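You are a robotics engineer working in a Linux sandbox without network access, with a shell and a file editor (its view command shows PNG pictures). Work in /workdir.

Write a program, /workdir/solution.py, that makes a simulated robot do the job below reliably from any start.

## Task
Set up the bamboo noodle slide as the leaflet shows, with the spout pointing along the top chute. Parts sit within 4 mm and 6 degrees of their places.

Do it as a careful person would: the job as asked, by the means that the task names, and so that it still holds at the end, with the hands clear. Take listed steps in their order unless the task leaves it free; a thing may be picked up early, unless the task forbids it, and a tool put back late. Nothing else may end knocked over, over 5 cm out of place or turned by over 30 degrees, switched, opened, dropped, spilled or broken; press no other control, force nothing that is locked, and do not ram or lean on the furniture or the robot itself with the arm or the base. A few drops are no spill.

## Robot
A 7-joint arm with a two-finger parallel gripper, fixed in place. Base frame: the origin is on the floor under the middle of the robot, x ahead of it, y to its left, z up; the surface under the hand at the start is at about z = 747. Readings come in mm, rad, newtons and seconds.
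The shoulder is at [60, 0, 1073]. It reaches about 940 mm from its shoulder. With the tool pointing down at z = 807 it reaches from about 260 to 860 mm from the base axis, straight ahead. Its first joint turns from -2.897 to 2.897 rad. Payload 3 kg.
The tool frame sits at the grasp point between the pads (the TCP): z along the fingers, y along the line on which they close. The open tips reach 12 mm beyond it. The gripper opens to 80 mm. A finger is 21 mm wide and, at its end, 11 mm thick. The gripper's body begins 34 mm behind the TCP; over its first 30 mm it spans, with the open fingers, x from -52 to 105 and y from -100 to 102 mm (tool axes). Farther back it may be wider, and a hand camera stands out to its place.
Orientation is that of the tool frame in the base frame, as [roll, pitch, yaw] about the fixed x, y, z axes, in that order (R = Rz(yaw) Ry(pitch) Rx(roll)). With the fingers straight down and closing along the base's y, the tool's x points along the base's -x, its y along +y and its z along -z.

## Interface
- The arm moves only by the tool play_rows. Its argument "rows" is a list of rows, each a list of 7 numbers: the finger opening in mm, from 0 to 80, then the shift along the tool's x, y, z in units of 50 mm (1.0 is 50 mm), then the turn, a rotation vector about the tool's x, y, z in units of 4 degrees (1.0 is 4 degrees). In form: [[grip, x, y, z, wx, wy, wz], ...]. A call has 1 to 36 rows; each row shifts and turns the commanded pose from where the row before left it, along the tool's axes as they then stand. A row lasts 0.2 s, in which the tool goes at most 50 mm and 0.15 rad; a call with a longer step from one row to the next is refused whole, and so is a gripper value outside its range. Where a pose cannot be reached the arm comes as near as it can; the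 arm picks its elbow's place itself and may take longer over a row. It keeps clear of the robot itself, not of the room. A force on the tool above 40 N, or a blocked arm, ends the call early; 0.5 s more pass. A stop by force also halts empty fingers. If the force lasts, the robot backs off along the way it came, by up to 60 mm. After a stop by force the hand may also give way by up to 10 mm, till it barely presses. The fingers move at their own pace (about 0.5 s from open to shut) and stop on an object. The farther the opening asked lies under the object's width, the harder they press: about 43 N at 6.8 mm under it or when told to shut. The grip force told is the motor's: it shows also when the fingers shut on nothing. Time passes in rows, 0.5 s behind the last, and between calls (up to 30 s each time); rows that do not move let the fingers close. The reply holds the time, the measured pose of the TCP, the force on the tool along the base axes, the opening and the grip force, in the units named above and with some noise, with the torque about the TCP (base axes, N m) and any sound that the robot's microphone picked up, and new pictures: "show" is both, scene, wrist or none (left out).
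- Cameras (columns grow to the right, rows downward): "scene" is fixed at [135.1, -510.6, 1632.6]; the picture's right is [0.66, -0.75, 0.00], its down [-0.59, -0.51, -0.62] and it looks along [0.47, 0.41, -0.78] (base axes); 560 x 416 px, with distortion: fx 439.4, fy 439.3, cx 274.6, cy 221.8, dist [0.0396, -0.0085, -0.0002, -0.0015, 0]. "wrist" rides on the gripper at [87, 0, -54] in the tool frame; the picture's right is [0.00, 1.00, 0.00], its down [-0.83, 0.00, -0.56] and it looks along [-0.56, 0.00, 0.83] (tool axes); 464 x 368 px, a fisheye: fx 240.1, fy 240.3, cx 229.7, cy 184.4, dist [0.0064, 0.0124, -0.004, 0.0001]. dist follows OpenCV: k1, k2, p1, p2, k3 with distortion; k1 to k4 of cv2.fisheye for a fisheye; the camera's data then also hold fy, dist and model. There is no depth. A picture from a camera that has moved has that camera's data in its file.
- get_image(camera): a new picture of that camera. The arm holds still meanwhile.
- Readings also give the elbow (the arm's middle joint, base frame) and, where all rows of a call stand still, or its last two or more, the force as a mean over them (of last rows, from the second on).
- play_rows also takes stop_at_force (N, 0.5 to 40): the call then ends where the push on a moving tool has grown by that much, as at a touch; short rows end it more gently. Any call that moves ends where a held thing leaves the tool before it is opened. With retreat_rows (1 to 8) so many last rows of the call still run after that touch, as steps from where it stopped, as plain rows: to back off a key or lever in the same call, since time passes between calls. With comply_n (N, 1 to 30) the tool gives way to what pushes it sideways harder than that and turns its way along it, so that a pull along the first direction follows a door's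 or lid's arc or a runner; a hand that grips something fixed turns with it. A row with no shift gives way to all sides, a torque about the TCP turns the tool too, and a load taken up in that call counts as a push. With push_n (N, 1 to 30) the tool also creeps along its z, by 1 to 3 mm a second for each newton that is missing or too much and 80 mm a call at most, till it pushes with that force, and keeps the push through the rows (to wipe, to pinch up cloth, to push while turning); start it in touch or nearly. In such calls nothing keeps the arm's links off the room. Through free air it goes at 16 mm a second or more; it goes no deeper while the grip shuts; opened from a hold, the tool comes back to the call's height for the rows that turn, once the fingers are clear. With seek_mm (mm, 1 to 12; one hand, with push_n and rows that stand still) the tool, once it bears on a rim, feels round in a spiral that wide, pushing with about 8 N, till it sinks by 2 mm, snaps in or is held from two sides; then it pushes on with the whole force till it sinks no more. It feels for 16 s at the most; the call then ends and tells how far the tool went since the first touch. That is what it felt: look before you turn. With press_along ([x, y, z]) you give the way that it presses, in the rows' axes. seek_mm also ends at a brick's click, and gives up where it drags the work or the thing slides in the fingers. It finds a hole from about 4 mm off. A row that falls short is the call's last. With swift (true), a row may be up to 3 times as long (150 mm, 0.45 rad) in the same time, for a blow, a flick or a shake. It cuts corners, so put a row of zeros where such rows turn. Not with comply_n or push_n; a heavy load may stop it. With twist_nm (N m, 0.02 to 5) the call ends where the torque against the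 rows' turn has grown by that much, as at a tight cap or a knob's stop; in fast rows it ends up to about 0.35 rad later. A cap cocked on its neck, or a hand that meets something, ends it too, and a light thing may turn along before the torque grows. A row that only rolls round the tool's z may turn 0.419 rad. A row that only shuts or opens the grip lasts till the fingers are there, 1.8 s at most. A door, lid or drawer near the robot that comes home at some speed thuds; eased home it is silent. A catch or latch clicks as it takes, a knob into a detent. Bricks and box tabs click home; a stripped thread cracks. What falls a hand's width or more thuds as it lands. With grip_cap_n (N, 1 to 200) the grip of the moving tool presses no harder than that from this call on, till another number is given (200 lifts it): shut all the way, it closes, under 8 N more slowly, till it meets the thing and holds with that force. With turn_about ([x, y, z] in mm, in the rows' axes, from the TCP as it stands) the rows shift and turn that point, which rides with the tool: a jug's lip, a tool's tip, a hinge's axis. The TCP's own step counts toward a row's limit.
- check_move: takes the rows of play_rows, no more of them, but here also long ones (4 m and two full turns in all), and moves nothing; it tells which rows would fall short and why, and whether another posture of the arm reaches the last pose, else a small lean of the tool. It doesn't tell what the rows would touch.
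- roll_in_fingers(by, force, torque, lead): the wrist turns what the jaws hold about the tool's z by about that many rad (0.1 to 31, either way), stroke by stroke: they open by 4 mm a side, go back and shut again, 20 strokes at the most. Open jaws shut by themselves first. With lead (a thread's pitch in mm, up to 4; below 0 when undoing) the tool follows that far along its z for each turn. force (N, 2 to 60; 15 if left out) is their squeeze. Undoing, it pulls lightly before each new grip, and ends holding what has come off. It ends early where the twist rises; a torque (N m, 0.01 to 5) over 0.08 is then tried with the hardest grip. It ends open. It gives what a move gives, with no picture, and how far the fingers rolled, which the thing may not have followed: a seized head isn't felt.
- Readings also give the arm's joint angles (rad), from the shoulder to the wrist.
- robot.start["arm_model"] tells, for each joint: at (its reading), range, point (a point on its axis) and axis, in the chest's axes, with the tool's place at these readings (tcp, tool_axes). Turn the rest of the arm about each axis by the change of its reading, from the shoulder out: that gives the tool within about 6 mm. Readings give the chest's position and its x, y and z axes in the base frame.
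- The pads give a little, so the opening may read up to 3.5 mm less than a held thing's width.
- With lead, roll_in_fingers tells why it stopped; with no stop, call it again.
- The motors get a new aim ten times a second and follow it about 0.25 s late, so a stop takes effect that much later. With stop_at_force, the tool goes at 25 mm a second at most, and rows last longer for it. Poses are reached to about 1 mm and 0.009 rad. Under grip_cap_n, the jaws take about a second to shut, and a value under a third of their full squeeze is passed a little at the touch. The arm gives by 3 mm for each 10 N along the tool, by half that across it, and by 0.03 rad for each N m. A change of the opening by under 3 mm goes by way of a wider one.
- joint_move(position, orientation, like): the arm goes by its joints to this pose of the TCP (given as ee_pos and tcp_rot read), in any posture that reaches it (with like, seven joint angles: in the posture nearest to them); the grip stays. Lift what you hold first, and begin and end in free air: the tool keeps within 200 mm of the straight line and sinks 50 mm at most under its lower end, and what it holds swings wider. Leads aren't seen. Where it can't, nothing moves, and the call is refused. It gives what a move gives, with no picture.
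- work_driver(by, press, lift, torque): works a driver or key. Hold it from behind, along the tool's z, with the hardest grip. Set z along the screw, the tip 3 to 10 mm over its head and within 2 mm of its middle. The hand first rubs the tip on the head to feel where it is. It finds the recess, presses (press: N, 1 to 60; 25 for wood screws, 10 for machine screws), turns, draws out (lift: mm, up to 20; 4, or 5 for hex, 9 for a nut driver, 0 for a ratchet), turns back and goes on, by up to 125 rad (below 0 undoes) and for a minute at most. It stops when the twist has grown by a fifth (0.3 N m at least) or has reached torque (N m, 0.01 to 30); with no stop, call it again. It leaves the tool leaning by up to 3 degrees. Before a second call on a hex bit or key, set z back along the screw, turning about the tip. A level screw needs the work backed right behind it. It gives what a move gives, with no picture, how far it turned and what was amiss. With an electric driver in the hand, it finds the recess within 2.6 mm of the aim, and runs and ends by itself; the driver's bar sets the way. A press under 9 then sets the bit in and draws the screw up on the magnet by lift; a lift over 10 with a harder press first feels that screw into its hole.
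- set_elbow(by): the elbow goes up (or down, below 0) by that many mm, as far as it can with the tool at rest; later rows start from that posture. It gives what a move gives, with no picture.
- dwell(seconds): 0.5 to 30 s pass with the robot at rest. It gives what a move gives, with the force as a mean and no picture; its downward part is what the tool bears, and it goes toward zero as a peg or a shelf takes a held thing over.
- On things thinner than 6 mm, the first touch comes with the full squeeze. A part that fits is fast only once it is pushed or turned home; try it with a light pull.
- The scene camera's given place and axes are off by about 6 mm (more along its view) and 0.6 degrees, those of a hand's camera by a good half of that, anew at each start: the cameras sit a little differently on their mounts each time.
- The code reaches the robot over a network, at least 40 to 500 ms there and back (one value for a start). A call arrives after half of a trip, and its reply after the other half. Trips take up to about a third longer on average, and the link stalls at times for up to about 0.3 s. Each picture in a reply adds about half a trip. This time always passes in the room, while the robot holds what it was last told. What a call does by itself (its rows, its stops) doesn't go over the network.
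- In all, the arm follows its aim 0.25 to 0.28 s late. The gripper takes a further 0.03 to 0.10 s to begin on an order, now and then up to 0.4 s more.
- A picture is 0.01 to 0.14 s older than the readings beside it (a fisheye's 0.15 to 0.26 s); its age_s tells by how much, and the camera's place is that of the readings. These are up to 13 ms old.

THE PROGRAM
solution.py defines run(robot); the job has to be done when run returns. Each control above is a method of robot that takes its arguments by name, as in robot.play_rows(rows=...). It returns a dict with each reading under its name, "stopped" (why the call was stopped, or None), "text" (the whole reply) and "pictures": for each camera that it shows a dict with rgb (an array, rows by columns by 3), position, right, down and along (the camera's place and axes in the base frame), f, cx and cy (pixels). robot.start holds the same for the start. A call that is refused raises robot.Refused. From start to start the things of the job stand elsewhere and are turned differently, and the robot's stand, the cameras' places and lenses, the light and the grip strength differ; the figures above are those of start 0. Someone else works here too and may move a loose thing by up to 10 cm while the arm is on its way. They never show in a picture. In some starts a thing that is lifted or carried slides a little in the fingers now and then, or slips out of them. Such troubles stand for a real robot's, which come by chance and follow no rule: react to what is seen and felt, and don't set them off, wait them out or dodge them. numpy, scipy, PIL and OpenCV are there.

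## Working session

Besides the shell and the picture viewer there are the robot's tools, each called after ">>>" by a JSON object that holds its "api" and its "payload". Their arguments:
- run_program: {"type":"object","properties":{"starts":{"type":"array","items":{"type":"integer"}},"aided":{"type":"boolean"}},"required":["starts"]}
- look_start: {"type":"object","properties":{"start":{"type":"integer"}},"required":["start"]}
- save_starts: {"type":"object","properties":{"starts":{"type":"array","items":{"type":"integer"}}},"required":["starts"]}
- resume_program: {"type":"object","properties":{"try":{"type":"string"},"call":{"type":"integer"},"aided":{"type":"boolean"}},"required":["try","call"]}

Start 0 reads:
t: 0.0
ee_pos: [444.8, 339.9, 1023.2]
tcp_rot: [-3.142, 0.0, -3.142]
wrist_force: [-0.5, -0.5, -0.6]
moment: [0.05, 0.0, 0.0]
gripper_width: 80.0
finger_force: 0.0
joint angles: [0.721, -0.045, 0.003, 2.255, 0.0, 0.932, 0.724]
elbow: [110.8, 43.2, 1391.3]
chest position: [-0.0, 0.0, 1073.0]
chest axes: [[1.0, 0.0, 0.0], [0.0, 1.0, 0.0], [0.0, 0.0, 1.0]]
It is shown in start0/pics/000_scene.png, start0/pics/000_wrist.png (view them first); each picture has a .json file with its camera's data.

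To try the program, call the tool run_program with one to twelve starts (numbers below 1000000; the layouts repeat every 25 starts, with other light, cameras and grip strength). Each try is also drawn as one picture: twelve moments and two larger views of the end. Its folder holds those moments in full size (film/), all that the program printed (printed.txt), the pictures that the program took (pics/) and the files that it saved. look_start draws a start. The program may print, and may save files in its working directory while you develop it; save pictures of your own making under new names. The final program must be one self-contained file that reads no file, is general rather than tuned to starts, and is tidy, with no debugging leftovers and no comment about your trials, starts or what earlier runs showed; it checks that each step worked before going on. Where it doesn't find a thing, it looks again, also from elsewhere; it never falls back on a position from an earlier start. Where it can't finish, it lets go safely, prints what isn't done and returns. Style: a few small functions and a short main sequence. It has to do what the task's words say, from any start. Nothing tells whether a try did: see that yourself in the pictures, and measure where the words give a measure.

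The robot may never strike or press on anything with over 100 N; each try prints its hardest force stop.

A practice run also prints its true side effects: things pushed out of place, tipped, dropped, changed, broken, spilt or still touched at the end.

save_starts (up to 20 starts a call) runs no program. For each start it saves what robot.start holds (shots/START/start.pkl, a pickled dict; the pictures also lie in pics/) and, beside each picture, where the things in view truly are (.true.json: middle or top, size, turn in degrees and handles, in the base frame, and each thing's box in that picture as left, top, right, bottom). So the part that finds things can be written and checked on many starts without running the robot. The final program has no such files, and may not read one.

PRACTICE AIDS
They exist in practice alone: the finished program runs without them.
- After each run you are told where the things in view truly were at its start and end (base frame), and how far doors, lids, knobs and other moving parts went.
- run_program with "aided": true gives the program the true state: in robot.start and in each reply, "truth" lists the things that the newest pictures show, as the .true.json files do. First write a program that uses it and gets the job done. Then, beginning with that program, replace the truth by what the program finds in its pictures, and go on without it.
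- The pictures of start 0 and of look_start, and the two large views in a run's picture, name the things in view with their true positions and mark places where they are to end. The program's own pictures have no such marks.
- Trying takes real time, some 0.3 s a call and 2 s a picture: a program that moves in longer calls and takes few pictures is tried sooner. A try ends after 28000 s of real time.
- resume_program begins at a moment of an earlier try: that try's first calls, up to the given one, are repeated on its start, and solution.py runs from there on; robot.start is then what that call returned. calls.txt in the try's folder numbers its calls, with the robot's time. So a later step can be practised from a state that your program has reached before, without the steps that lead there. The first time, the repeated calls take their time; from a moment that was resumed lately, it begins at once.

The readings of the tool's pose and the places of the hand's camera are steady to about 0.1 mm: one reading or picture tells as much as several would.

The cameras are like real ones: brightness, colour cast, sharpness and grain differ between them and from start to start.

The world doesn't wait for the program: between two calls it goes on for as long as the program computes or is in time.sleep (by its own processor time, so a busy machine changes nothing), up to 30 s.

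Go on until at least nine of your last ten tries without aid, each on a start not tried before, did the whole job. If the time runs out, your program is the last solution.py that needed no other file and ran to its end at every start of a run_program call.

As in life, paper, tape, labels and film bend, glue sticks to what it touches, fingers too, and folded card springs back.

```bash
cd /workdir; ls -laR . | head -50; cat start0/pics/*.json; nproc; free -g
```

```text
.:
total 16
drwxr-xr-x  4 agent agent 4096 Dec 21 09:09 .
drwxr-xr-x 22 root  root  4096 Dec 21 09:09 ..
drwxr-xr-x  2 agent agent 4096 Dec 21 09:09 pics
drwxr-xr-x  3 agent agent 4096 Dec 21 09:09 start0

./pics:
total 8
drwxr-xr-x 2 agent agent 4096 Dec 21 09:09 .
drwxr-xr-x 4 agent agent 4096 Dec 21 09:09 ..

./start0:
total 12
drwxr-xr-x 3 agent agent 4096 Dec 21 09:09 .
drwxr-xr-x 4 agent agent 4096 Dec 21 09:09 ..
drwxr-xr-x 2 agent agent 4096 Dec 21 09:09 pics

./start0/pics:
total 632
drwxr-xr-x 2 agent agent   4096 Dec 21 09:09 .
drwxr-xr-x 3 agent agent   4096 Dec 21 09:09 ..
-rw-r--r-- 1 agent agent    272 Jan  1  1970 000_scene.json
-rw-r--r-- 1 agent agent 363769 Jan  1  1970 000_scene.png
-rw-r--r-- 1 agent agent    267 Jan  1  1970 000_wrist.json
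-rw-r--r-- 1 agent agent 263858 Jan  1  1970 000_wrist.png
{"position": [135.1, -510.6, 1632.6], "right": [0.6578, -0.7532, 0.0], "down": [-0.5886, -0.514, -0.624], "along": [0.47, 0.4104, -0.7815], "f": 439.4, "cx": 274.6, "cy": 221.8, "fy": 439.3, "dist": [0.0396, -0.0085, -0.0002, -0.0015, 0], "model": "radial", "age_s": 0.11}{"position": [359.2, 340.4, 1076.4], "right": [-0.001, 1.0, 0.0004], "down": [0.8274, 0.0007, 0.5617], "along": [0.5617, 0.0009, -0.8274], "f": 240.1, "cx": 229.7, "cy": 184.4, "fy": 240.3, "dist": [0.0064, 0.0124, -0.004, 0.0001], "model": "fisheye", "age_s": 0.208}2
               total        used        free      shared  buff/cache   available
Mem:               3           0           3           0           0           3
Swap:              0           0           0
```

View /workdir/start0/pics/000_scene.png

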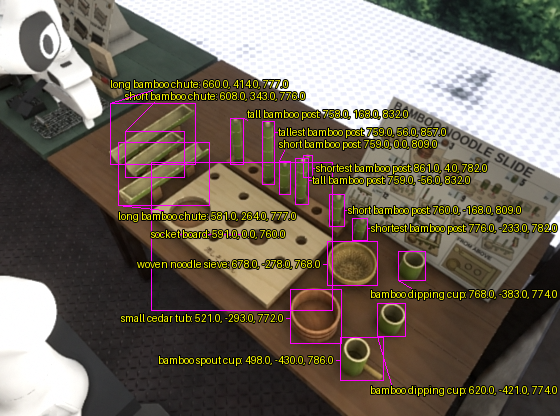

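View /workdir/start0/pics/000_wrist.png

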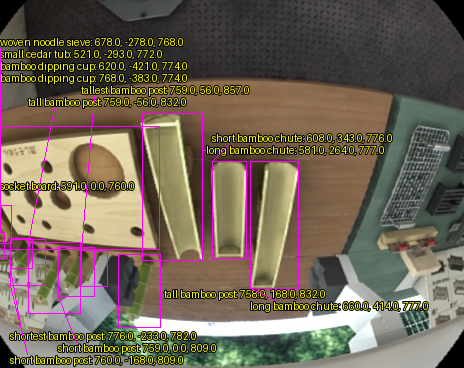

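>>> {"api": "save_starts", "payload": {"starts": [0,1,2,3,4,5,6,7,8,9,10,11]}}

```text
shots/0: start.pkl, pics/000_scene.true.json, pics/000_wrist.true.json
shots/1: start.pkl, pics/000_scene.true.json, pics/000_wrist.true.json
shots/2: start.pkl, pics/000_scene.true.json, pics/000_wrist.true.json
shots/3: start.pkl, pics/000_scene.true.json, pics/000_wrist.true.json
shots/4: start.pkl, pics/000_scene.true.json, pics/000_wrist.true.json
shots/5: start.pkl, pics/000_scene.true.json, pics/000_wrist.true.json
shots/6: start.pkl, pics/000_scene.true.json, pics/000_wrist.true.json
shots/7: start.pkl, pics/000_scene.true.json, pics/000_wrist.true.json
shots/8: start.pkl, pics/000_scene.true.json, pics/000_wrist.true.json
shots/9: start.pkl, pics/000_scene.true.json, pics/000_wrist.true.json
shots/10: start.pkl, pics/000_scene.true.json, pics/000_wrist.true.json
shots/11: start.pkl, pics/000_scene.true.json, pics/000_wrist.true.json
```

>>> {"api": "look_start", "payload": {"start": 1}}

```text
t: 0.0
ee_pos: [422.7, 259.4, 1066.4]
tcp_rot: [-3.142, 0.0, 3.142]
wrist_force: [0.2, -1.1, 0.4]
moment: [-0.03, 0.0, 0.0]
gripper_width: 79.9
finger_force: 0.0
joint angles: [0.602, -0.298, 0.017, 2.409, 0.007, 1.033, 0.616]
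elbow: [47.3, -6.1, 1397.5]
chest position: [-0.1, 0.0, 1073.0]
chest axes: [[1.0, 0.0, 0.0], [0.0, 1.0, 0.0], [0.0, 0.0, 1.0]]
pictures: runs/002_start1/pics/000_scene.png, runs/002_start1/pics/000_wrist.png
```

```bash
cd /workdir; ls -R shots/0 runs; cat shots/0/pics/000_scene.true.json; echo; python3 -c "
import pickle
d=pickle.load(open('shots/0/start.pkl','rb'))
for k,v in d.items():
    if k=='pictures':
        for c,p in v.items(): print(c,{a:(b if a!='rgb' else b.shape) for a,b in p.items()})
    else: print(k,v)
"; python3 -c "import cv2,scipy,numpy,sys;print(cv2.__version__,scipy.__version__,numpy.__version__,sys.version)"; pip list 2>/dev/null
```

```text
runs:
002_start1

runs/002_start1:
pics

runs/002_start1/pics:
000_scene.json
000_scene.png
000_wrist.json
000_wrist.png

shots/0:
pics
start.pkl

shots/0/pics:
000_scene.json
000_scene.png
000_scene.true.json
000_wrist.json
000_wrist.png
000_wrist.true.json
{"time_s": 0.0, "things": [{"name": "socket board", "centre": [591.0, 0.0, 760.0], "size": [400.0, 240.0, 26.0], "yaw": -90.0, "tilt": 0, "foot_top_z": [747.0, 773.0], "box": [151, 162, 332, 310]}, {"name": "shortest bamboo post", "centre": [861.0, 4.0, 782.0], "size": [26.0, 26.0, 70.0], "yaw": -39.0, "tilt": 0, "foot_top_z": [747.0, 817.0], "box": [303, 155, 312, 177]}, {"name": "shortest bamboo post", "centre": [776.0, -233.0, 782.0], "size": [26.0, 26.0, 70.0], "yaw": -169.0, "tilt": 0, "foot_top_z": [747.0, 817.0], "box": [352, 218, 367, 240]}, {"name": "short bamboo post", "centre": [759.0, 0.0, 809.0], "size": [26.0, 26.0, 116.0], "yaw": -90.0, "tilt": 0, "foot_top_z": [751.0, 867.0], "box": [279, 161, 290, 194]}, {"name": "short bamboo post", "centre": [760.0, -168.0, 809.0], "size": [26.0, 26.0, 116.0], "yaw": -90.0, "tilt": 0, "foot_top_z":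 [751.0, 867.0], "box": [329, 194, 344, 226]}, {"name": "tall bamboo post", "centre": [758.0, 168.0, 832.0], "size": [26.0, 26.0, 162.0], "yaw": -90.0, "tilt": 0, "foot_top_z": [751.0, 913.0], "box": [230, 118, 243, 164]}, {"name": "tall bamboo post", "centre": [759.0, -56.0, 832.0], "size": [26.0, 26.0, 162.0], "yaw": -90.0, "tilt": 0, "foot_top_z": [751.0, 913.0], "box": [295, 158, 308, 204]}, {"name": "tallest bamboo post", "centre": [759.0, 56.0, 857.0], "size": [26.0, 26.0, 212.0], "yaw": -90.0, "tilt": 0, "foot_top_z": [751.0, 963.0], "box": [262, 121, 274, 184]}, {"name": "long bamboo chute", "centre": [581.0, 264.0, 777.0], "size": [270.0, 50.0, 60.0], "yaw": 2.0, "tilt": 0, "foot_top_z": [747.0, 807.0], "box": [118, 142, 209, 205]}, {"name": "short bamboo chute", "centre": [608.0, 343.0, 776.0], "size": [170.0, 50.0, 57.0], "yaw": -180.0, "tilt": 0, "foot_top_z": [747.0, 804.0], "box": [125, 131, 184, 177]}, {"name": "long bamboo chute", "centre": [660.0, 414.0, 777.0], "size": [270.0, 50.0, 60.0], "yaw": 179.0, "tilt": 0, "foot_top_z": [747.0, 807.0], "box": [110, 103, 195, 164]}, {"name": "bamboo dipping cup", "centre": [768.0, -383.0, 774.0], "size": [48.0, 48.0, 55.0], "yaw": -85.0, "tilt": 0, "foot_top_z": [747.0, 802.0], "box": [398, 251, 425, 280]}, {"name": "bamboo dipping cup", "centre": [620.0, -421.0, 774.0], "size": [48.0, 48.0, 55.0], "yaw": 9.0, "tilt": 0, "foot_top_z": [747.0, 802.0], "box": [377, 303, 405, 336]}, {"name": "bamboo spout cup", "centre": [498.0, -430.0, 786.0], "size": [86.0, 48.0, 78.0], "yaw": -83.0, "tilt": 0, "foot_top_z": [747.0, 825.0], "box": [340, 337, 383, 380]}, {"name": "small cedar tub", "centre": [521.0, -293.0, 772.0], "size": [104.0, 104.0, 50.0], "yaw": -114.0, "tilt": 0, "foot_top_z": [747.0, 797.0], "box": [290, 289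, 341, 343]}, {"name": "woven noodle sieve", "centre": [678.0, -278.0, 768.0], "size": [112.0, 112.0, 42.0], "yaw": -93.0, "tilt": 0, "foot_top_z": [747.0, 789.0], "box": [327, 241, 377, 285]}]}
stopped None
text t: 0.0
ee_pos: [444.8, 339.9, 1023.2]
tcp_rot: [-3.142, 0.0, -3.142]
wrist_force: [-0.5, -0.5, -0.6]
moment: [0.05, 0.0, 0.0]
gripper_width: 80.0
finger_force: 0.0
joint angles: [0.721, -0.045, 0.003, 2.255, 0.0, 0.932, 0.724]
elbow: [110.8, 43.2, 1391.3]
chest position: [-0.0, 0.0, 1073.0]
chest axes: [[1.0, 0.0, 0.0], [0.0, 1.0, 0.0], [0.0, 0.0, 1.0]]
t 0.0
ee_pos [444.8, 339.9, 1023.2]
tcp_rot [-3.142, 0.0, -3.142]
wrist_force [-0.5, -0.5, -0.6]
moment [0.05, 0.0, 0.0]
gripper_width 80.0
finger_force 0.0
joint angles [0.721, -0.045, 0.003, 2.255, 0.0, 0.932, 0.724]
elbow [110.8, 43.2, 1391.3]
chest position [-0.0, 0.0, 1073.0]
chest axes [[1.0, 0.0, 0.0], [0.0, 1.0, 0.0], [0.0, 0.0, 1.0]]
scene {'position': array([ 135.1, -510.6, 1632.6]), 'right': array([ 0.6578, -0.7532,  0.    ]), 'down': array([-0.5886, -0.514 , -0.624 ]), 'along': array([ 0.47  ,  0.4104, -0.7815]), 'f': 439.4, 'cx': 274.6, 'cy': 221.8, 'fy': 439.3, 'dist': array([ 0.0396, -0.0085, -0.0002, -0.0015,  0.    ]), 'model': 'radial', 'age_s': 0.11, 'rgb': (416, 560, 3)}
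wrist {'position': array([ 359.2,  340.4, 1076.4]), 'right': array([-1.e-03,  1.e+00,  4.e-04]), 'down': array([8.274e-01, 7.000e-04, 5.617e-01]), 'along': array([ 0.5617,  0.0009, -0.8274]), 'f': 240.1, 'cx': 229.7, 'cy': 184.4, 'fy': 240.3, 'dist': array([ 0.0064,  0.0124, -0.004 ,  0.0001]), 'model': 'fisheye', 'age_s': 0.208, 'rgb': (368, 464, 3)}
arm_model {'at': [0.7203, -0.04608, 0.00332, 2.25514, 0.00017, 0.93253, 0.72344], 'range': [[-2.86234, 2.86234], [-1.72788, 1.72788], [-2.86234, 2.86234], [0.10472, 3.03687], [-2.86234, 2.86234], [-0.57596, 3.12414], [-3.64774, 2.07694]], 'point': [[60.0, 0.0, 0.0], [60.0, 0.0, 0.0], [49.0, -9.6, 315.7], [110.8, 44.9, 319.5], [378.8, 281.7, 157.0], [378.8, 281.7, 157.0], [444.8, 339.9, 50.0]], 'axis': [[0.0, 0.0, 1.0], [-0.6596, 0.7516, 0.0], [-0.0347, -0.0304, 0.9989], [-0.6621, 0.7494, -0.0002], [0.602, 0.5317, -0.5958], [-0.662, 0.7495, 0.0], [0.0001, 0.0001, -1.0]], 'slides': [False, False, False, False, False, False, False], 'tcp': [444.8, 339.9, -50.0], 'tool_axes': [[-1.0, 0.0, -0.0001], [0.0, 1.0, 0.0001], [0.0001, 0.0001, -1.0]]}
4.12.0 1.16.1 2.3.5 3.13.15 (main, Aug  5 2026, 12:25:43) [GCC 15.3.0]
```

View /workdir/runs/002_start1/pics/000_scene.png

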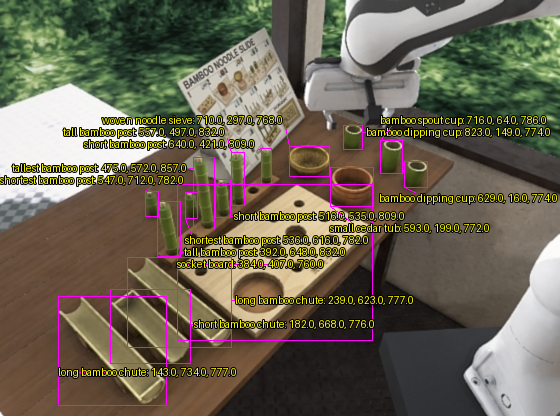

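```bash
cd /workdir; mkdir -p v; python3 -c "
import pickle,cv2,numpy as np
for g in range(3):
    ims=[]
    for s in range(g*4,g*4+4):
        d=pickle.load(open(f'shots/{s}/start.pkl','rb'))
        im=d['pictures']['scene']['rgb'][:,:,::-1]
        print(s,im.shape,d['pictures']['wrist']['rgb'].shape,d['ee_pos'],d['pictures']['scene']['position'],d['pictures']['scene']['f'],d['pictures']['wrist']['f'],d['pictures']['wrist']['model'],d['chest position'])
        ims.append(cv2.resize(im,(840,624),interpolation=cv2.INTER_CUBIC))
    cv2.imwrite(f'v/g{g}.png',np.vstack([np.hstack(ims[:2]),np.hstack(ims[2:])]))
"
```

```text
0 (416, 560, 3) (368, 464, 3) [444.8, 339.9, 1023.2] [ 135.1 -510.6 1632.6] 439.4 240.1 fisheye [-0.0, 0.0, 1073.0]
1 (416, 560, 3) (368, 464, 3) [422.7, 259.4, 1066.4] [-314.6  475.  1503.4] 441.3 240.1 fisheye [-0.1, 0.0, 1073.0]
2 (416, 560, 3) (368, 464, 3) [382.1, 265.5, 1072.5] [-617.4 1002.1 2275.6] 586.7 240.1 fisheye [-0.1, 0.1, 1073.0]
3 (416, 560, 3) (368, 464, 3) [445.7, 194.7, 1051.0] [ 162.  -650.1 2021.4] 522.5 240.1 fisheye [0.1, 0.3, 1073.0]
4 (416, 560, 3) (368, 464, 3) [474.0, 279.0, 1090.0] [-967.2  514.5 2044.8] 586.7 240.1 fisheye [-0.0, -0.1, 1073.1]
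5 (416, 560, 3) (368, 464, 3) [191.0, 487.1, 1047.2] [ 722.8 -341.2 1416.7] 482.8 240.1 fisheye [-0.2, 0.1, 1073.1]
6 (416, 560, 3) (368, 464, 3) [73.0, 503.2, 1038.2] [ 576.3 -736.4 1752.5] 586.7 240.1 fisheye [0.2, 0.0, 1072.9]
7 (416, 560, 3) (368, 464, 3) [133.3, 536.5, 1034.0] [ 553.2 -638.  1723.6] 586.7 240.1 fisheye [0.2, -0.3, 1073.0]
8 (416, 560, 3) (368, 464, 3) [391.4, 400.3, 1063.2] [ 837.2 -315.5 1456.4] 444.3 240.1 fisheye [0.0, -0.1, 1072.9]
9 (416, 560, 3) (368, 464, 3) [186.7, 433.5, 1021.6] [ 519.5 -156.8 1728.9] 418.4 240.1 fisheye [-0.0, -0.1, 1073.2]
10 (416, 560, 3) (368, 464, 3) [485.0, 234.3, 1026.5] [-486.   613.2 1449.4] 481.5 240.1 fisheye [0.0, 0.1, 1073.1]
11 (416, 560, 3) (368, 464, 3) [557.1, 35.3, 1017.9] [-259.2  446.  1774.8] 406.3 240.1 fisheye [-0.0, -0.1, 1073.0]
```

View /workdir/v/g0.png

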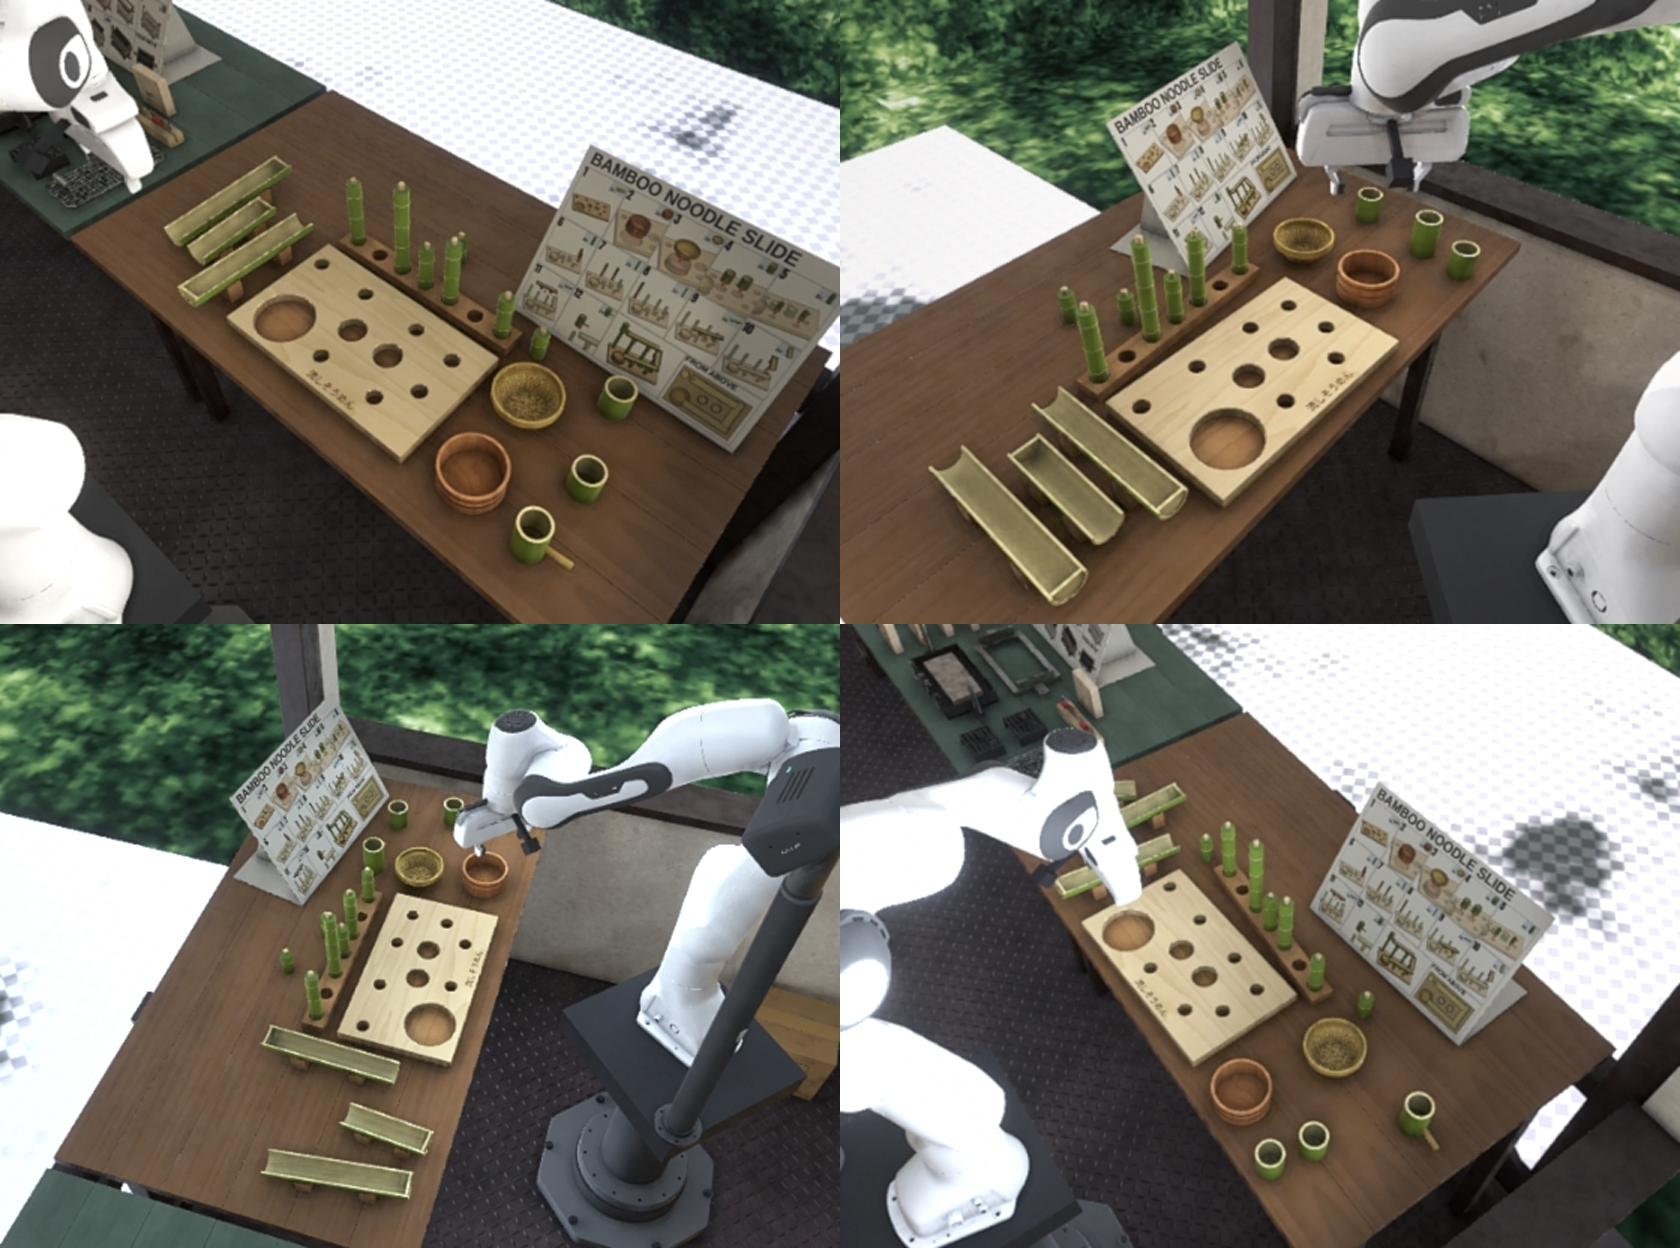

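>>> {"api": "save_starts", "payload": {"starts": [12,13,14,15,16,17,18,19,20,21,22,23,24]}}

```text
shots/12: start.pkl, pics/000_scene.true.json, pics/000_wrist.true.json
shots/13: start.pkl, pics/000_scene.true.json, pics/000_wrist.true.json
shots/14: start.pkl, pics/000_scene.true.json, pics/000_wrist.true.json
shots/15: start.pkl, pics/000_scene.true.json, pics/000_wrist.true.json
shots/16: start.pkl, pics/000_scene.true.json, pics/000_wrist.true.json
shots/17: start.pkl, pics/000_scene.true.json, pics/000_wrist.true.json
shots/18: start.pkl, pics/000_scene.true.json, pics/000_wrist.true.json
shots/19: start.pkl, pics/000_scene.true.json, pics/000_wrist.true.json
shots/20: start.pkl, pics/000_scene.true.json, pics/000_wrist.true.json
shots/21: start.pkl, pics/000_scene.true.json, pics/000_wrist.true.json
shots/22: start.pkl, pics/000_scene.true.json, pics/000_wrist.true.json
shots/23: start.pkl, pics/000_scene.true.json, pics/000_wrist.true.json
shots/24: start.pkl, pics/000_scene.true.json, pics/000_wrist.true.json
```

```bash
cd /workdir; cat > tl.py <<'E'
import json,pickle,numpy as np,sys
def things(s):
    T={}
    for c in ('scene','wrist'):
        for t in json.load(open(f'shots/{s}/pics/000_{c}.true.json'))['things']:
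            T[(t['name'],tuple(t['centre']))]=t
    return list(T.values())
if __name__=='__main__':
  for s in map(int,sys.argv[1:]):
    T=things(s)
    b=[t for t in T if t['name']=='socket board'][0]
    a=np.radians(b['yaw']);R=np.array([[np.cos(a),-np.sin(a)],[np.sin(a),np.cos(a)]])
    print('start',s,'board',b['centre'],b['yaw'],len(T))
    for t in sorted(T,key=lambda t:t['name']):
        if t is b: continue
        p=R.T@(np.array(t['centre'][:2])-b['centre'][:2])
        print(f"   {t['name']:22s} {p[0]:6.0f} {p[1]:6.0f} z{t['foot_top_z']} yaw {(t['yaw']-b['yaw']+180)%360-180:5.0f} tilt {t['tilt']} r {np.hypot(*t['centre'][:2]):.0f}", {k:v for k,v in t.items() if k not in('name','centre','size','yaw','tilt','foot_top_z','box')} or '')
E
python3 tl.py 0 1 2 3 4 5
```

```text
start 0 board [591.0, 0.0, 760.0] -90.0 16
   bamboo dipping cup        383    177 z[747.0, 802.0] yaw     5 tilt 0 r 858 
   bamboo dipping cup        421     29 z[747.0, 802.0] yaw    99 tilt 0 r 749 
   bamboo spout cup          430    -93 z[747.0, 825.0] yaw     7 tilt 0 r 658 
   long bamboo chute        -264    -10 z[747.0, 807.0] yaw    92 tilt 0 r 638 
   long bamboo chute        -414     69 z[747.0, 807.0] yaw   -91 tilt 0 r 779 
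   short bamboo chute       -343     17 z[747.0, 804.0] yaw   -90 tilt 0 r 698 
   short bamboo post           0    168 z[751.0, 867.0] yaw     0 tilt 0 r 759 
   short bamboo post         168    169 z[751.0, 867.0] yaw     0 tilt 0 r 778 
   shortest bamboo post       -4    270 z[747.0, 817.0] yaw    51 tilt 0 r 861 
   shortest bamboo post      233    185 z[747.0, 817.0] yaw   -79 tilt 0 r 810 
   small cedar tub           293    -70 z[747.0, 797.0] yaw   -24 tilt 0 r 598 
   tall bamboo post         -168    167 z[751.0, 913.0] yaw     0 tilt 0 r 776 
   tall bamboo post           56    168 z[751.0, 913.0] yaw     0 tilt 0 r 761 
   tallest bamboo post       -56    168 z[751.0, 963.0] yaw     0 tilt 0 r 761 
   woven noodle sieve        278     87 z[747.0, 789.0] yaw    -3 tilt 0 r 733 
start 1 board [384.0, 407.0, 760.0] -47.0 16
   bamboo dipping cup        453    -87 z[747.0, 802.0] yaw     4 tilt 0 r 629 
   bamboo dipping cup        488    145 z[747.0, 802.0] yaw    70 tilt 0 r 836 
   bamboo spout cup          477      9 z[747.0, 825.0] yaw    35 tilt 0 r 719 
   long bamboo chute        -257     41 z[747.0, 807.0] yaw    90 tilt 0 r 667 
   long bamboo chute        -404     47 z[747.0, 807.0] yaw    90 tilt 0 r 748 
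   short bamboo chute       -329     30 z[747.0, 804.0] yaw   -89 tilt 0 r 692 
   short bamboo post          -4    184 z[751.0, 867.0] yaw     5 tilt 0 r 743 
   short bamboo post         164    197 z[751.0, 867.0] yaw     5 tilt 0 r 766 
   shortest bamboo post     -112    327 z[747.0, 817.0] yaw   126 tilt 0 r 898 
   shortest bamboo post      -49    254 z[747.0, 817.0] yaw   -81 tilt 0 r 817 
   small cedar tub           295     11 z[747.0, 797.0] yaw     7 tilt 0 r 625 
   tall bamboo post         -171    170 z[751.0, 913.0] yaw     5 tilt 0 r 757 
   tall bamboo post           52    188 z[751.0, 913.0] yaw     5 tilt 0 r 746 
   tallest bamboo post       -59    179 z[751.0, 963.0] yaw     5 tilt 0 r 744 
   woven noodle sieve        303    163 z[747.0, 789.0] yaw   -70 tilt 0 r 770 
start 2 board [371.0, 442.0, 760.0] -45.0 16
   bamboo dipping cup        445    194 z[747.0, 802.0] yaw    47 tilt 0 r 865 
   bamboo dipping cup        496     66 z[747.0, 802.0] yaw  -124 tilt 0 r 781 
   bamboo spout cup          301    202 z[747.0, 825.0] yaw    -4 tilt 0 r 816 
   long bamboo chute        -264    109 z[747.0, 807.0] yaw   -89 tilt 0 r 753 
   long bamboo chute        -495     10 z[747.0, 807.0] yaw    96 tilt 0 r 799 
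   short bamboo chute       -385    -46 z[747.0, 804.0] yaw    84 tilt 0 r 685 
   short bamboo post           0    177 z[751.0, 867.0] yaw     0 tilt 0 r 753 
   short bamboo post         168    177 z[751.0, 867.0] yaw     0 tilt 0 r 761 
   shortest bamboo post       59    238 z[747.0, 817.0] yaw  -166 tilt 0 r 813 
   shortest bamboo post      -64    283 z[747.0, 817.0] yaw    17 tilt 0 r 865 
   small cedar tub           315    -59 z[747.0, 797.0] yaw  -156 tilt 0 r 580 
   tall bamboo post         -168    177 z[751.0, 913.0] yaw     0 tilt 0 r 783 
   tall bamboo post           56    177 z[751.0, 913.0] yaw     0 tilt 0 r 752 
   tallest bamboo post       -56    177 z[751.0, 963.0] yaw     0 tilt 0 r 760 
   woven noodle sieve        286     91 z[747.0, 789.0] yaw    10 tilt 0 r 707 
start 3 board [559.0, 165.0, 760.0] -88.0 16
   bamboo dipping cup        447    -42 z[747.0, 802.0] yaw   -64 tilt 0 r 603 
   bamboo dipping cup        428   -119 z[747.0, 802.0] yaw   171 tilt 0 r 528 
   bamboo spout cup          537    121 z[747.0, 825.0] yaw    -7 tilt 0 r 789 
   long bamboo chute        -270     13 z[747.0, 807.0] yaw    86 tilt 0 r 711 
   long bamboo chute        -380    104 z[747.0, 807.0] yaw   -93 tilt 0 r 850 
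   short bamboo chute       -489     89 z[747.0, 804.0] yaw    61 tilt 0 r 911 
   short bamboo post          35    182 z[751.0, 867.0] yaw    -6 tilt 0 r 754 
   short bamboo post         203    163 z[751.0, 867.0] yaw    -6 tilt 0 r 730 
   shortest bamboo post     -210    196 z[747.0, 817.0] yaw    72 tilt 0 r 840 
   shortest bamboo post      296    207 z[747.0, 817.0] yaw    45 tilt 0 r 786 
   small cedar tub           300    -84 z[747.0, 797.0] yaw    28 tilt 0 r 505 
   tall bamboo post         -131    201 z[751.0, 913.0] yaw    -6 tilt 0 r 814 
   tall bamboo post           91    176 z[751.0, 913.0] yaw    -6 tilt 0 r 742 
   tallest bamboo post       -20    189 z[751.0, 963.0] yaw    -6 tilt 0 r 771 
   woven noodle sieve        333    100 z[747.0, 789.0] yaw   -12 tilt 0 r 691 
start 4 board [270.0, 405.0, 760.0] -45.0 16
   bamboo dipping cup        461    178 z[747.0, 802.0] yaw    91 tilt 0 r 751 
   bamboo dipping cup        455     50 z[747.0, 802.0] yaw    48 tilt 0 r 638 
   bamboo spout cup          474    -66 z[747.0, 825.0] yaw   -85 tilt 0 r 558 
   long bamboo chute        -279     21 z[747.0, 807.0] yaw    83 tilt 0 r 623 
   long bamboo chute        -392     11 z[747.0, 807.0] yaw   -83 tilt 0 r 690 
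   short bamboo chute       -257    316 z[747.0, 804.0] yaw   170 tilt 0 r 868 
   short bamboo post          -5    175 z[751.0, 867.0] yaw     0 tilt 0 r 660 
   short bamboo post         163    175 z[751.0, 867.0] yaw     0 tilt 0 r 655 
   shortest bamboo post      -10    260 z[747.0, 817.0] yaw    85 tilt 0 r 745 
   shortest bamboo post      303    198 z[747.0, 817.0] yaw   -88 tilt 0 r 706 
   small cedar tub           310    -86 z[747.0, 797.0] yaw   -11 tilt 0 r 447 
   tall bamboo post         -173    175 z[751.0, 913.0] yaw     0 tilt 0 r 706 
   tall bamboo post           52    175 z[751.0, 913.0] yaw     0 tilt 0 r 653 
   tallest bamboo post       -60    175 z[751.0, 963.0] yaw     0 tilt 0 r 670 
   woven noodle sieve        317    108 z[747.0, 789.0] yaw    -1 tilt 0 r 626 
start 5 board [251.0, 416.0, 760.0] -42.0 16
   bamboo dipping cup        447     55 z[747.0, 802.0] yaw   159 tilt 0 r 640 
   bamboo dipping cup        365    221 z[747.0, 802.0] yaw    85 tilt 0 r 750 
   bamboo spout cup          493    -50 z[747.0, 825.0] yaw    36 tilt 0 r 586 
   long bamboo chute        -244     42 z[747.0, 807.0] yaw    87 tilt 0 r 618 
   long bamboo chute        -465     40 z[747.0, 807.0] yaw   -96 tilt 0 r 760 
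   short bamboo chute       -351      6 z[747.0, 804.0] yaw   -87 tilt 0 r 655 
   short bamboo post          33    206 z[751.0, 867.0] yaw    -2 tilt 0 r 685 
   short bamboo post         200    199 z[751.0, 867.0] yaw    -2 tilt 0 r 685 
   shortest bamboo post     -136    295 z[747.0, 817.0] yaw   -63 tilt 0 r 805 
   shortest bamboo post      483    160 z[747.0, 817.0] yaw   107 tilt 0 r 748 
   small cedar tub           314    -84 z[747.0, 797.0] yaw   -25 tilt 0 r 452 
   tall bamboo post         -135    213 z[751.0, 913.0] yaw    -2 tilt 0 r 727 
   tall bamboo post           89    204 z[751.0, 913.0] yaw    -2 tilt 0 r 681 
   tallest bamboo post       -23    208 z[751.0, 963.0] yaw    -2 tilt 0 r 695 
   woven noodle sieve        315    100 z[747.0, 789.0] yaw     6 tilt 0 r 619 
```

```bash
cd /workdir; cat > cam.py <<'E'
import numpy as np,cv2
def axes(p): return np.array([p['right'],p['down'],p['along']],float)
def rays(p,uv):
    uv=np.asarray(uv,float).reshape(-1,1,2)
    K=np.array([[p['f'],0,p['cx']],[0,p['fy'],p['cy']],[0,0,1]])
    d=np.asarray(p['dist'],float)
    n=(cv2.fisheye.undistortPoints(uv,K,d) if p['model']=='fisheye' else cv2.undistortPoints(uv,K,d)).reshape(-1,2)
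    r=np.c_[n,np.ones(len(n))]@axes(p)
    return r/np.linalg.norm(r,axis=1,keepdims=True)
def onz(p,uv,z):
    r=rays(p,uv);o=np.asarray(p['position'])
    return o+r*((z-o[2])/r[:,2])[:,None]
def proj(p,P):
    P=np.asarray(P,float);c=(P-p['position'])@axes(p).T
    x,y,z=c[...,0],c[...,1],c[...,2];k=p['dist']
    if p['model']=='fisheye':
        r=np.hypot(x,y)+1e-9;t=np.arctan2(r,z);t2=t*t
        s=t*(1+t2*(k[0]+t2*(k[1]+t2*(k[2]+t2*k[3]))))/r
        u,v=x*s,y*s
    else:
        x,y=x/z,y/z;r2=x*x+y*y;s=1+r2*(k[0]+r2*(k[1]+r2*k[4]))
        u=x*s+2*k[2]*x*y+k[3]*(r2+2*x*x);v=y*s+k[2]*(r2+2*y*y)+2*k[3]*x*y
    return np.stack([u*p['f']+p['cx'],v*p['fy']+p['cy']],-1)
E
python3 -c "
import pickle,numpy as np
from cam import *
p=pickle.load(open('shots/0/start.pkl','rb'))['pictures']['scene']
print(onz(p,[[345,187],[488,301]],747))
for z in (900,950,1000): print(onz(p,[[393,97]],z))
"
python3 - <<'E'
import pickle,cv2,numpy as np
from cam import *
import tl
ims=[]
for s in range(25):
    d=pickle.load(open(f'/workdir/shots/{s}/start.pkl','rb'))
    p=d['pictures']['scene']
    im=p['rgb'][:,:,::-1].copy()
    cv2.putText(im,str(s),(5,30),0,1,(0,0,255),2)
    ims.append(im)
for g in range(3):
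    a=ims[4+g*9:4+g*9+9]
    while len(a)<9:a.append(a[0]*0)
    cv2.imwrite(f'v/g{g}.png',np.vstack([np.hstack(a[i*3:i*3+3]) for i in range(3)]))
E
```

```text
[[ 887.41060739 -110.85164523  747.        ]
 [ 811.1863548  -554.81759282  747.        ]]
[[1119.12703413  -82.56686018  900.        ]]
[[1051.96712189 -111.78015119  950.        ]]
[[ 984.80720965 -140.99344219 1000.        ]]
```

View /workdir/v/g0.png

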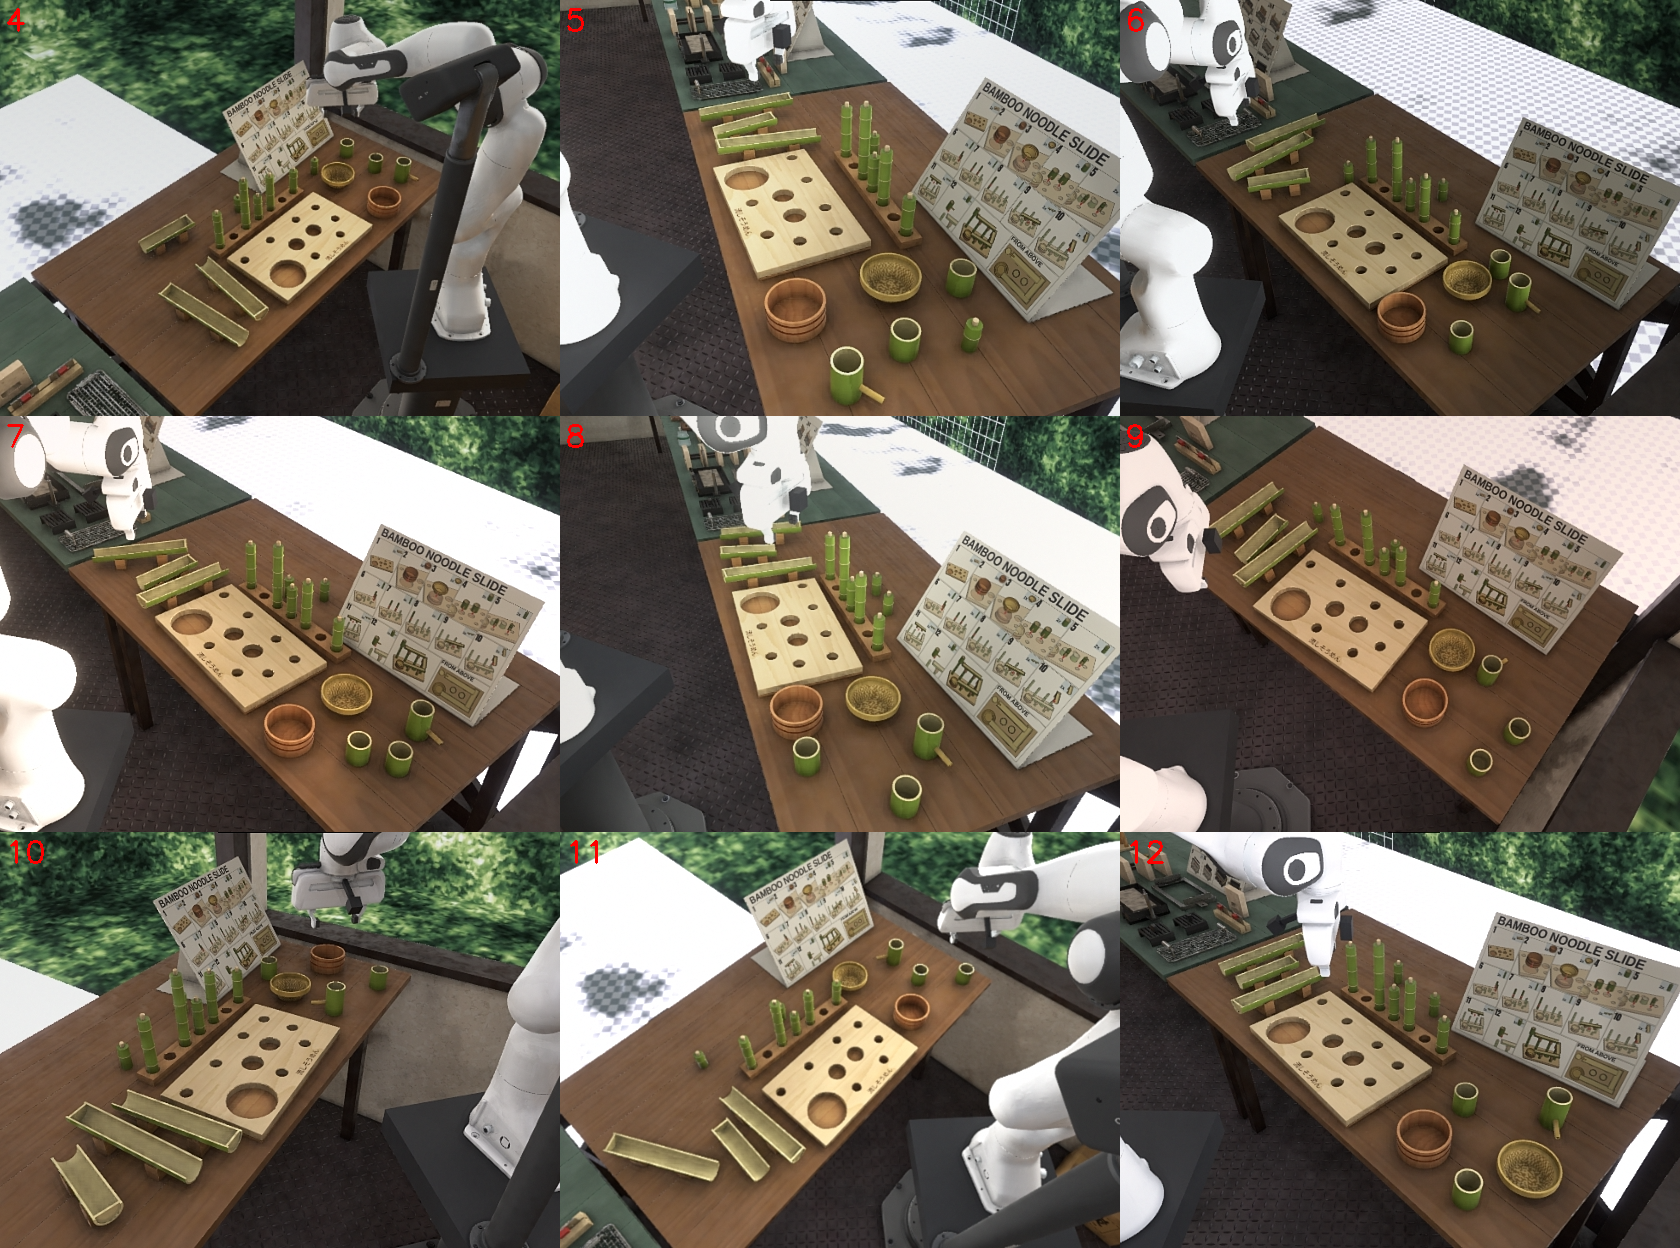

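View /workdir/v/g1.png

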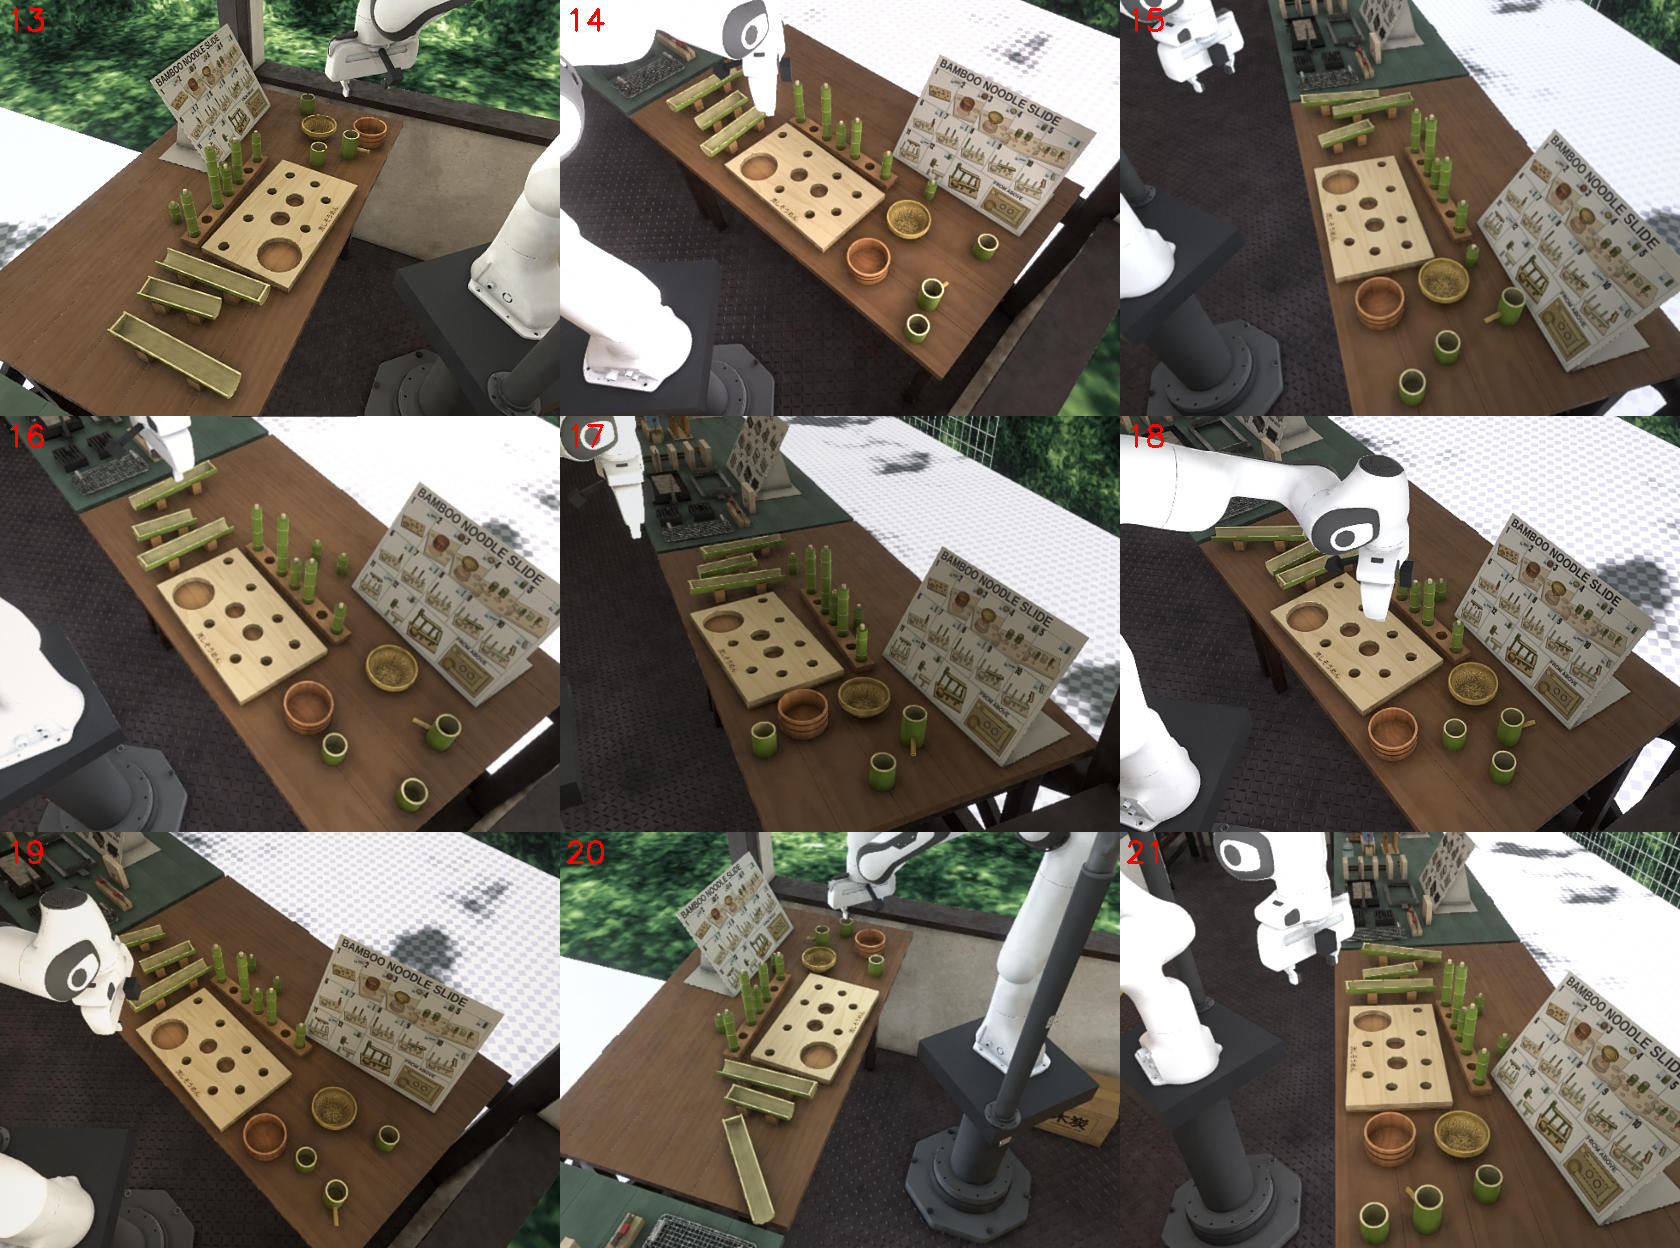

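```bash
cd /workdir; cat > lib0.py <<'E'
import numpy as np, cv2, pickle
from scipy.spatial.transform import Rotation as Rot
def pose(r): return np.array(r['ee_pos'],float), Rot.from_euler('xyz',r['tcp_rot']).as_matrix()
def down(yaw,pitch=0):
    return Rot.from_euler('z',yaw).as_matrix()@Rot.from_euler('y',-pitch).as_matrix()@np.diag([-1.,1,-1])
class Arm:
    def __init__(s,robot):
        s.r=robot;s.last=robot.start;s.grip=80;s.log=[]
    def rows(s,p0,R0,p,R,step=45,turn=0.14):
        w=Rot.from_matrix(R0.T@R).as_rotvec()
        n=max(1,int(np.ceil(max(np.linalg.norm(p-p0)/step,np.linalg.norm(w)/turn))))
        out=[];Rc=R0
        for i in range(n):
            out.append([s.grip,*(Rc.T@(p-p0)/n/50),*(np.degrees(w)/n/4)])
            Rc=Rc@Rot.from_rotvec(w/n).as_matrix()
        return [[float(x) for x in r] for r in out]
    def go(s,p,R,step=45,hold=0,**kw):
        p0,R0=pose(s.last)
        rows=s.rows(p0,R0,np.array(p,float),R,step)+[[s.grip,0,0,0,0,0,0]]*hold
        while rows:
            k=dict(kw)
            if len(rows)>36: k.pop('show',None)
            s.last=s.r.play_rows(rows=rows[:36],**k);rows=rows[36:]
        p1,R1=pose(s.last)
        print('go',np.round(p,1),'err',np.round(p1-p,1),np.round(np.degrees(Rot.from_matrix(R1@R.T).as_rotvec()),2),s.last['stopped'],s.last['wrist_force'],'t',s.last['t'])
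        if s.last.get('pictures'): s.log.append(s.last)
        return s.last
    def look(s,cam,R,**kw):
        return s.go(np.array(cam)-R@np.array([87,0,-54.]),R,hold=2,show='wrist',**kw)
    def save(s): pickle.dump(s.log,open('log.pkl','wb'))
E
cat lib0.py > solution.py; cat >> solution.py <<'E'
def run(robot):
    a=Arm(robot)
    A=np.array([887,-111,747.]);B=np.array([811,-555,747.])
    u=(B-A)/np.linalg.norm(B-A);n=np.array([-u[1],u[0],0]);yaw=np.arctan2(n[1],n[0])
    up=n*np.sin(.38)+np.array([0,0,1])*np.cos(.38)
    a.go([500,0,1120],down(0))
    R=down(yaw,np.radians(25))
    al=R@np.array([-.56,0,.83])
    a.look(A+u*225+up*150-al*330,R)
    print(a.last['text'])
    for h,d,xs in ((215,160,(60,170,280,390)),(130,165,(390,280,170,70)),(55,175,(170,280,390))):
        if h==55: R=down(yaw,np.radians(8)); al=R@np.array([-.56,0,.83])
        for x in xs:
            a.look(A+u*x+up*h-al*d+np.array([0,0,25 if h==130 else 0]),R)
    a.save()
E
```

```text
(no output)
```

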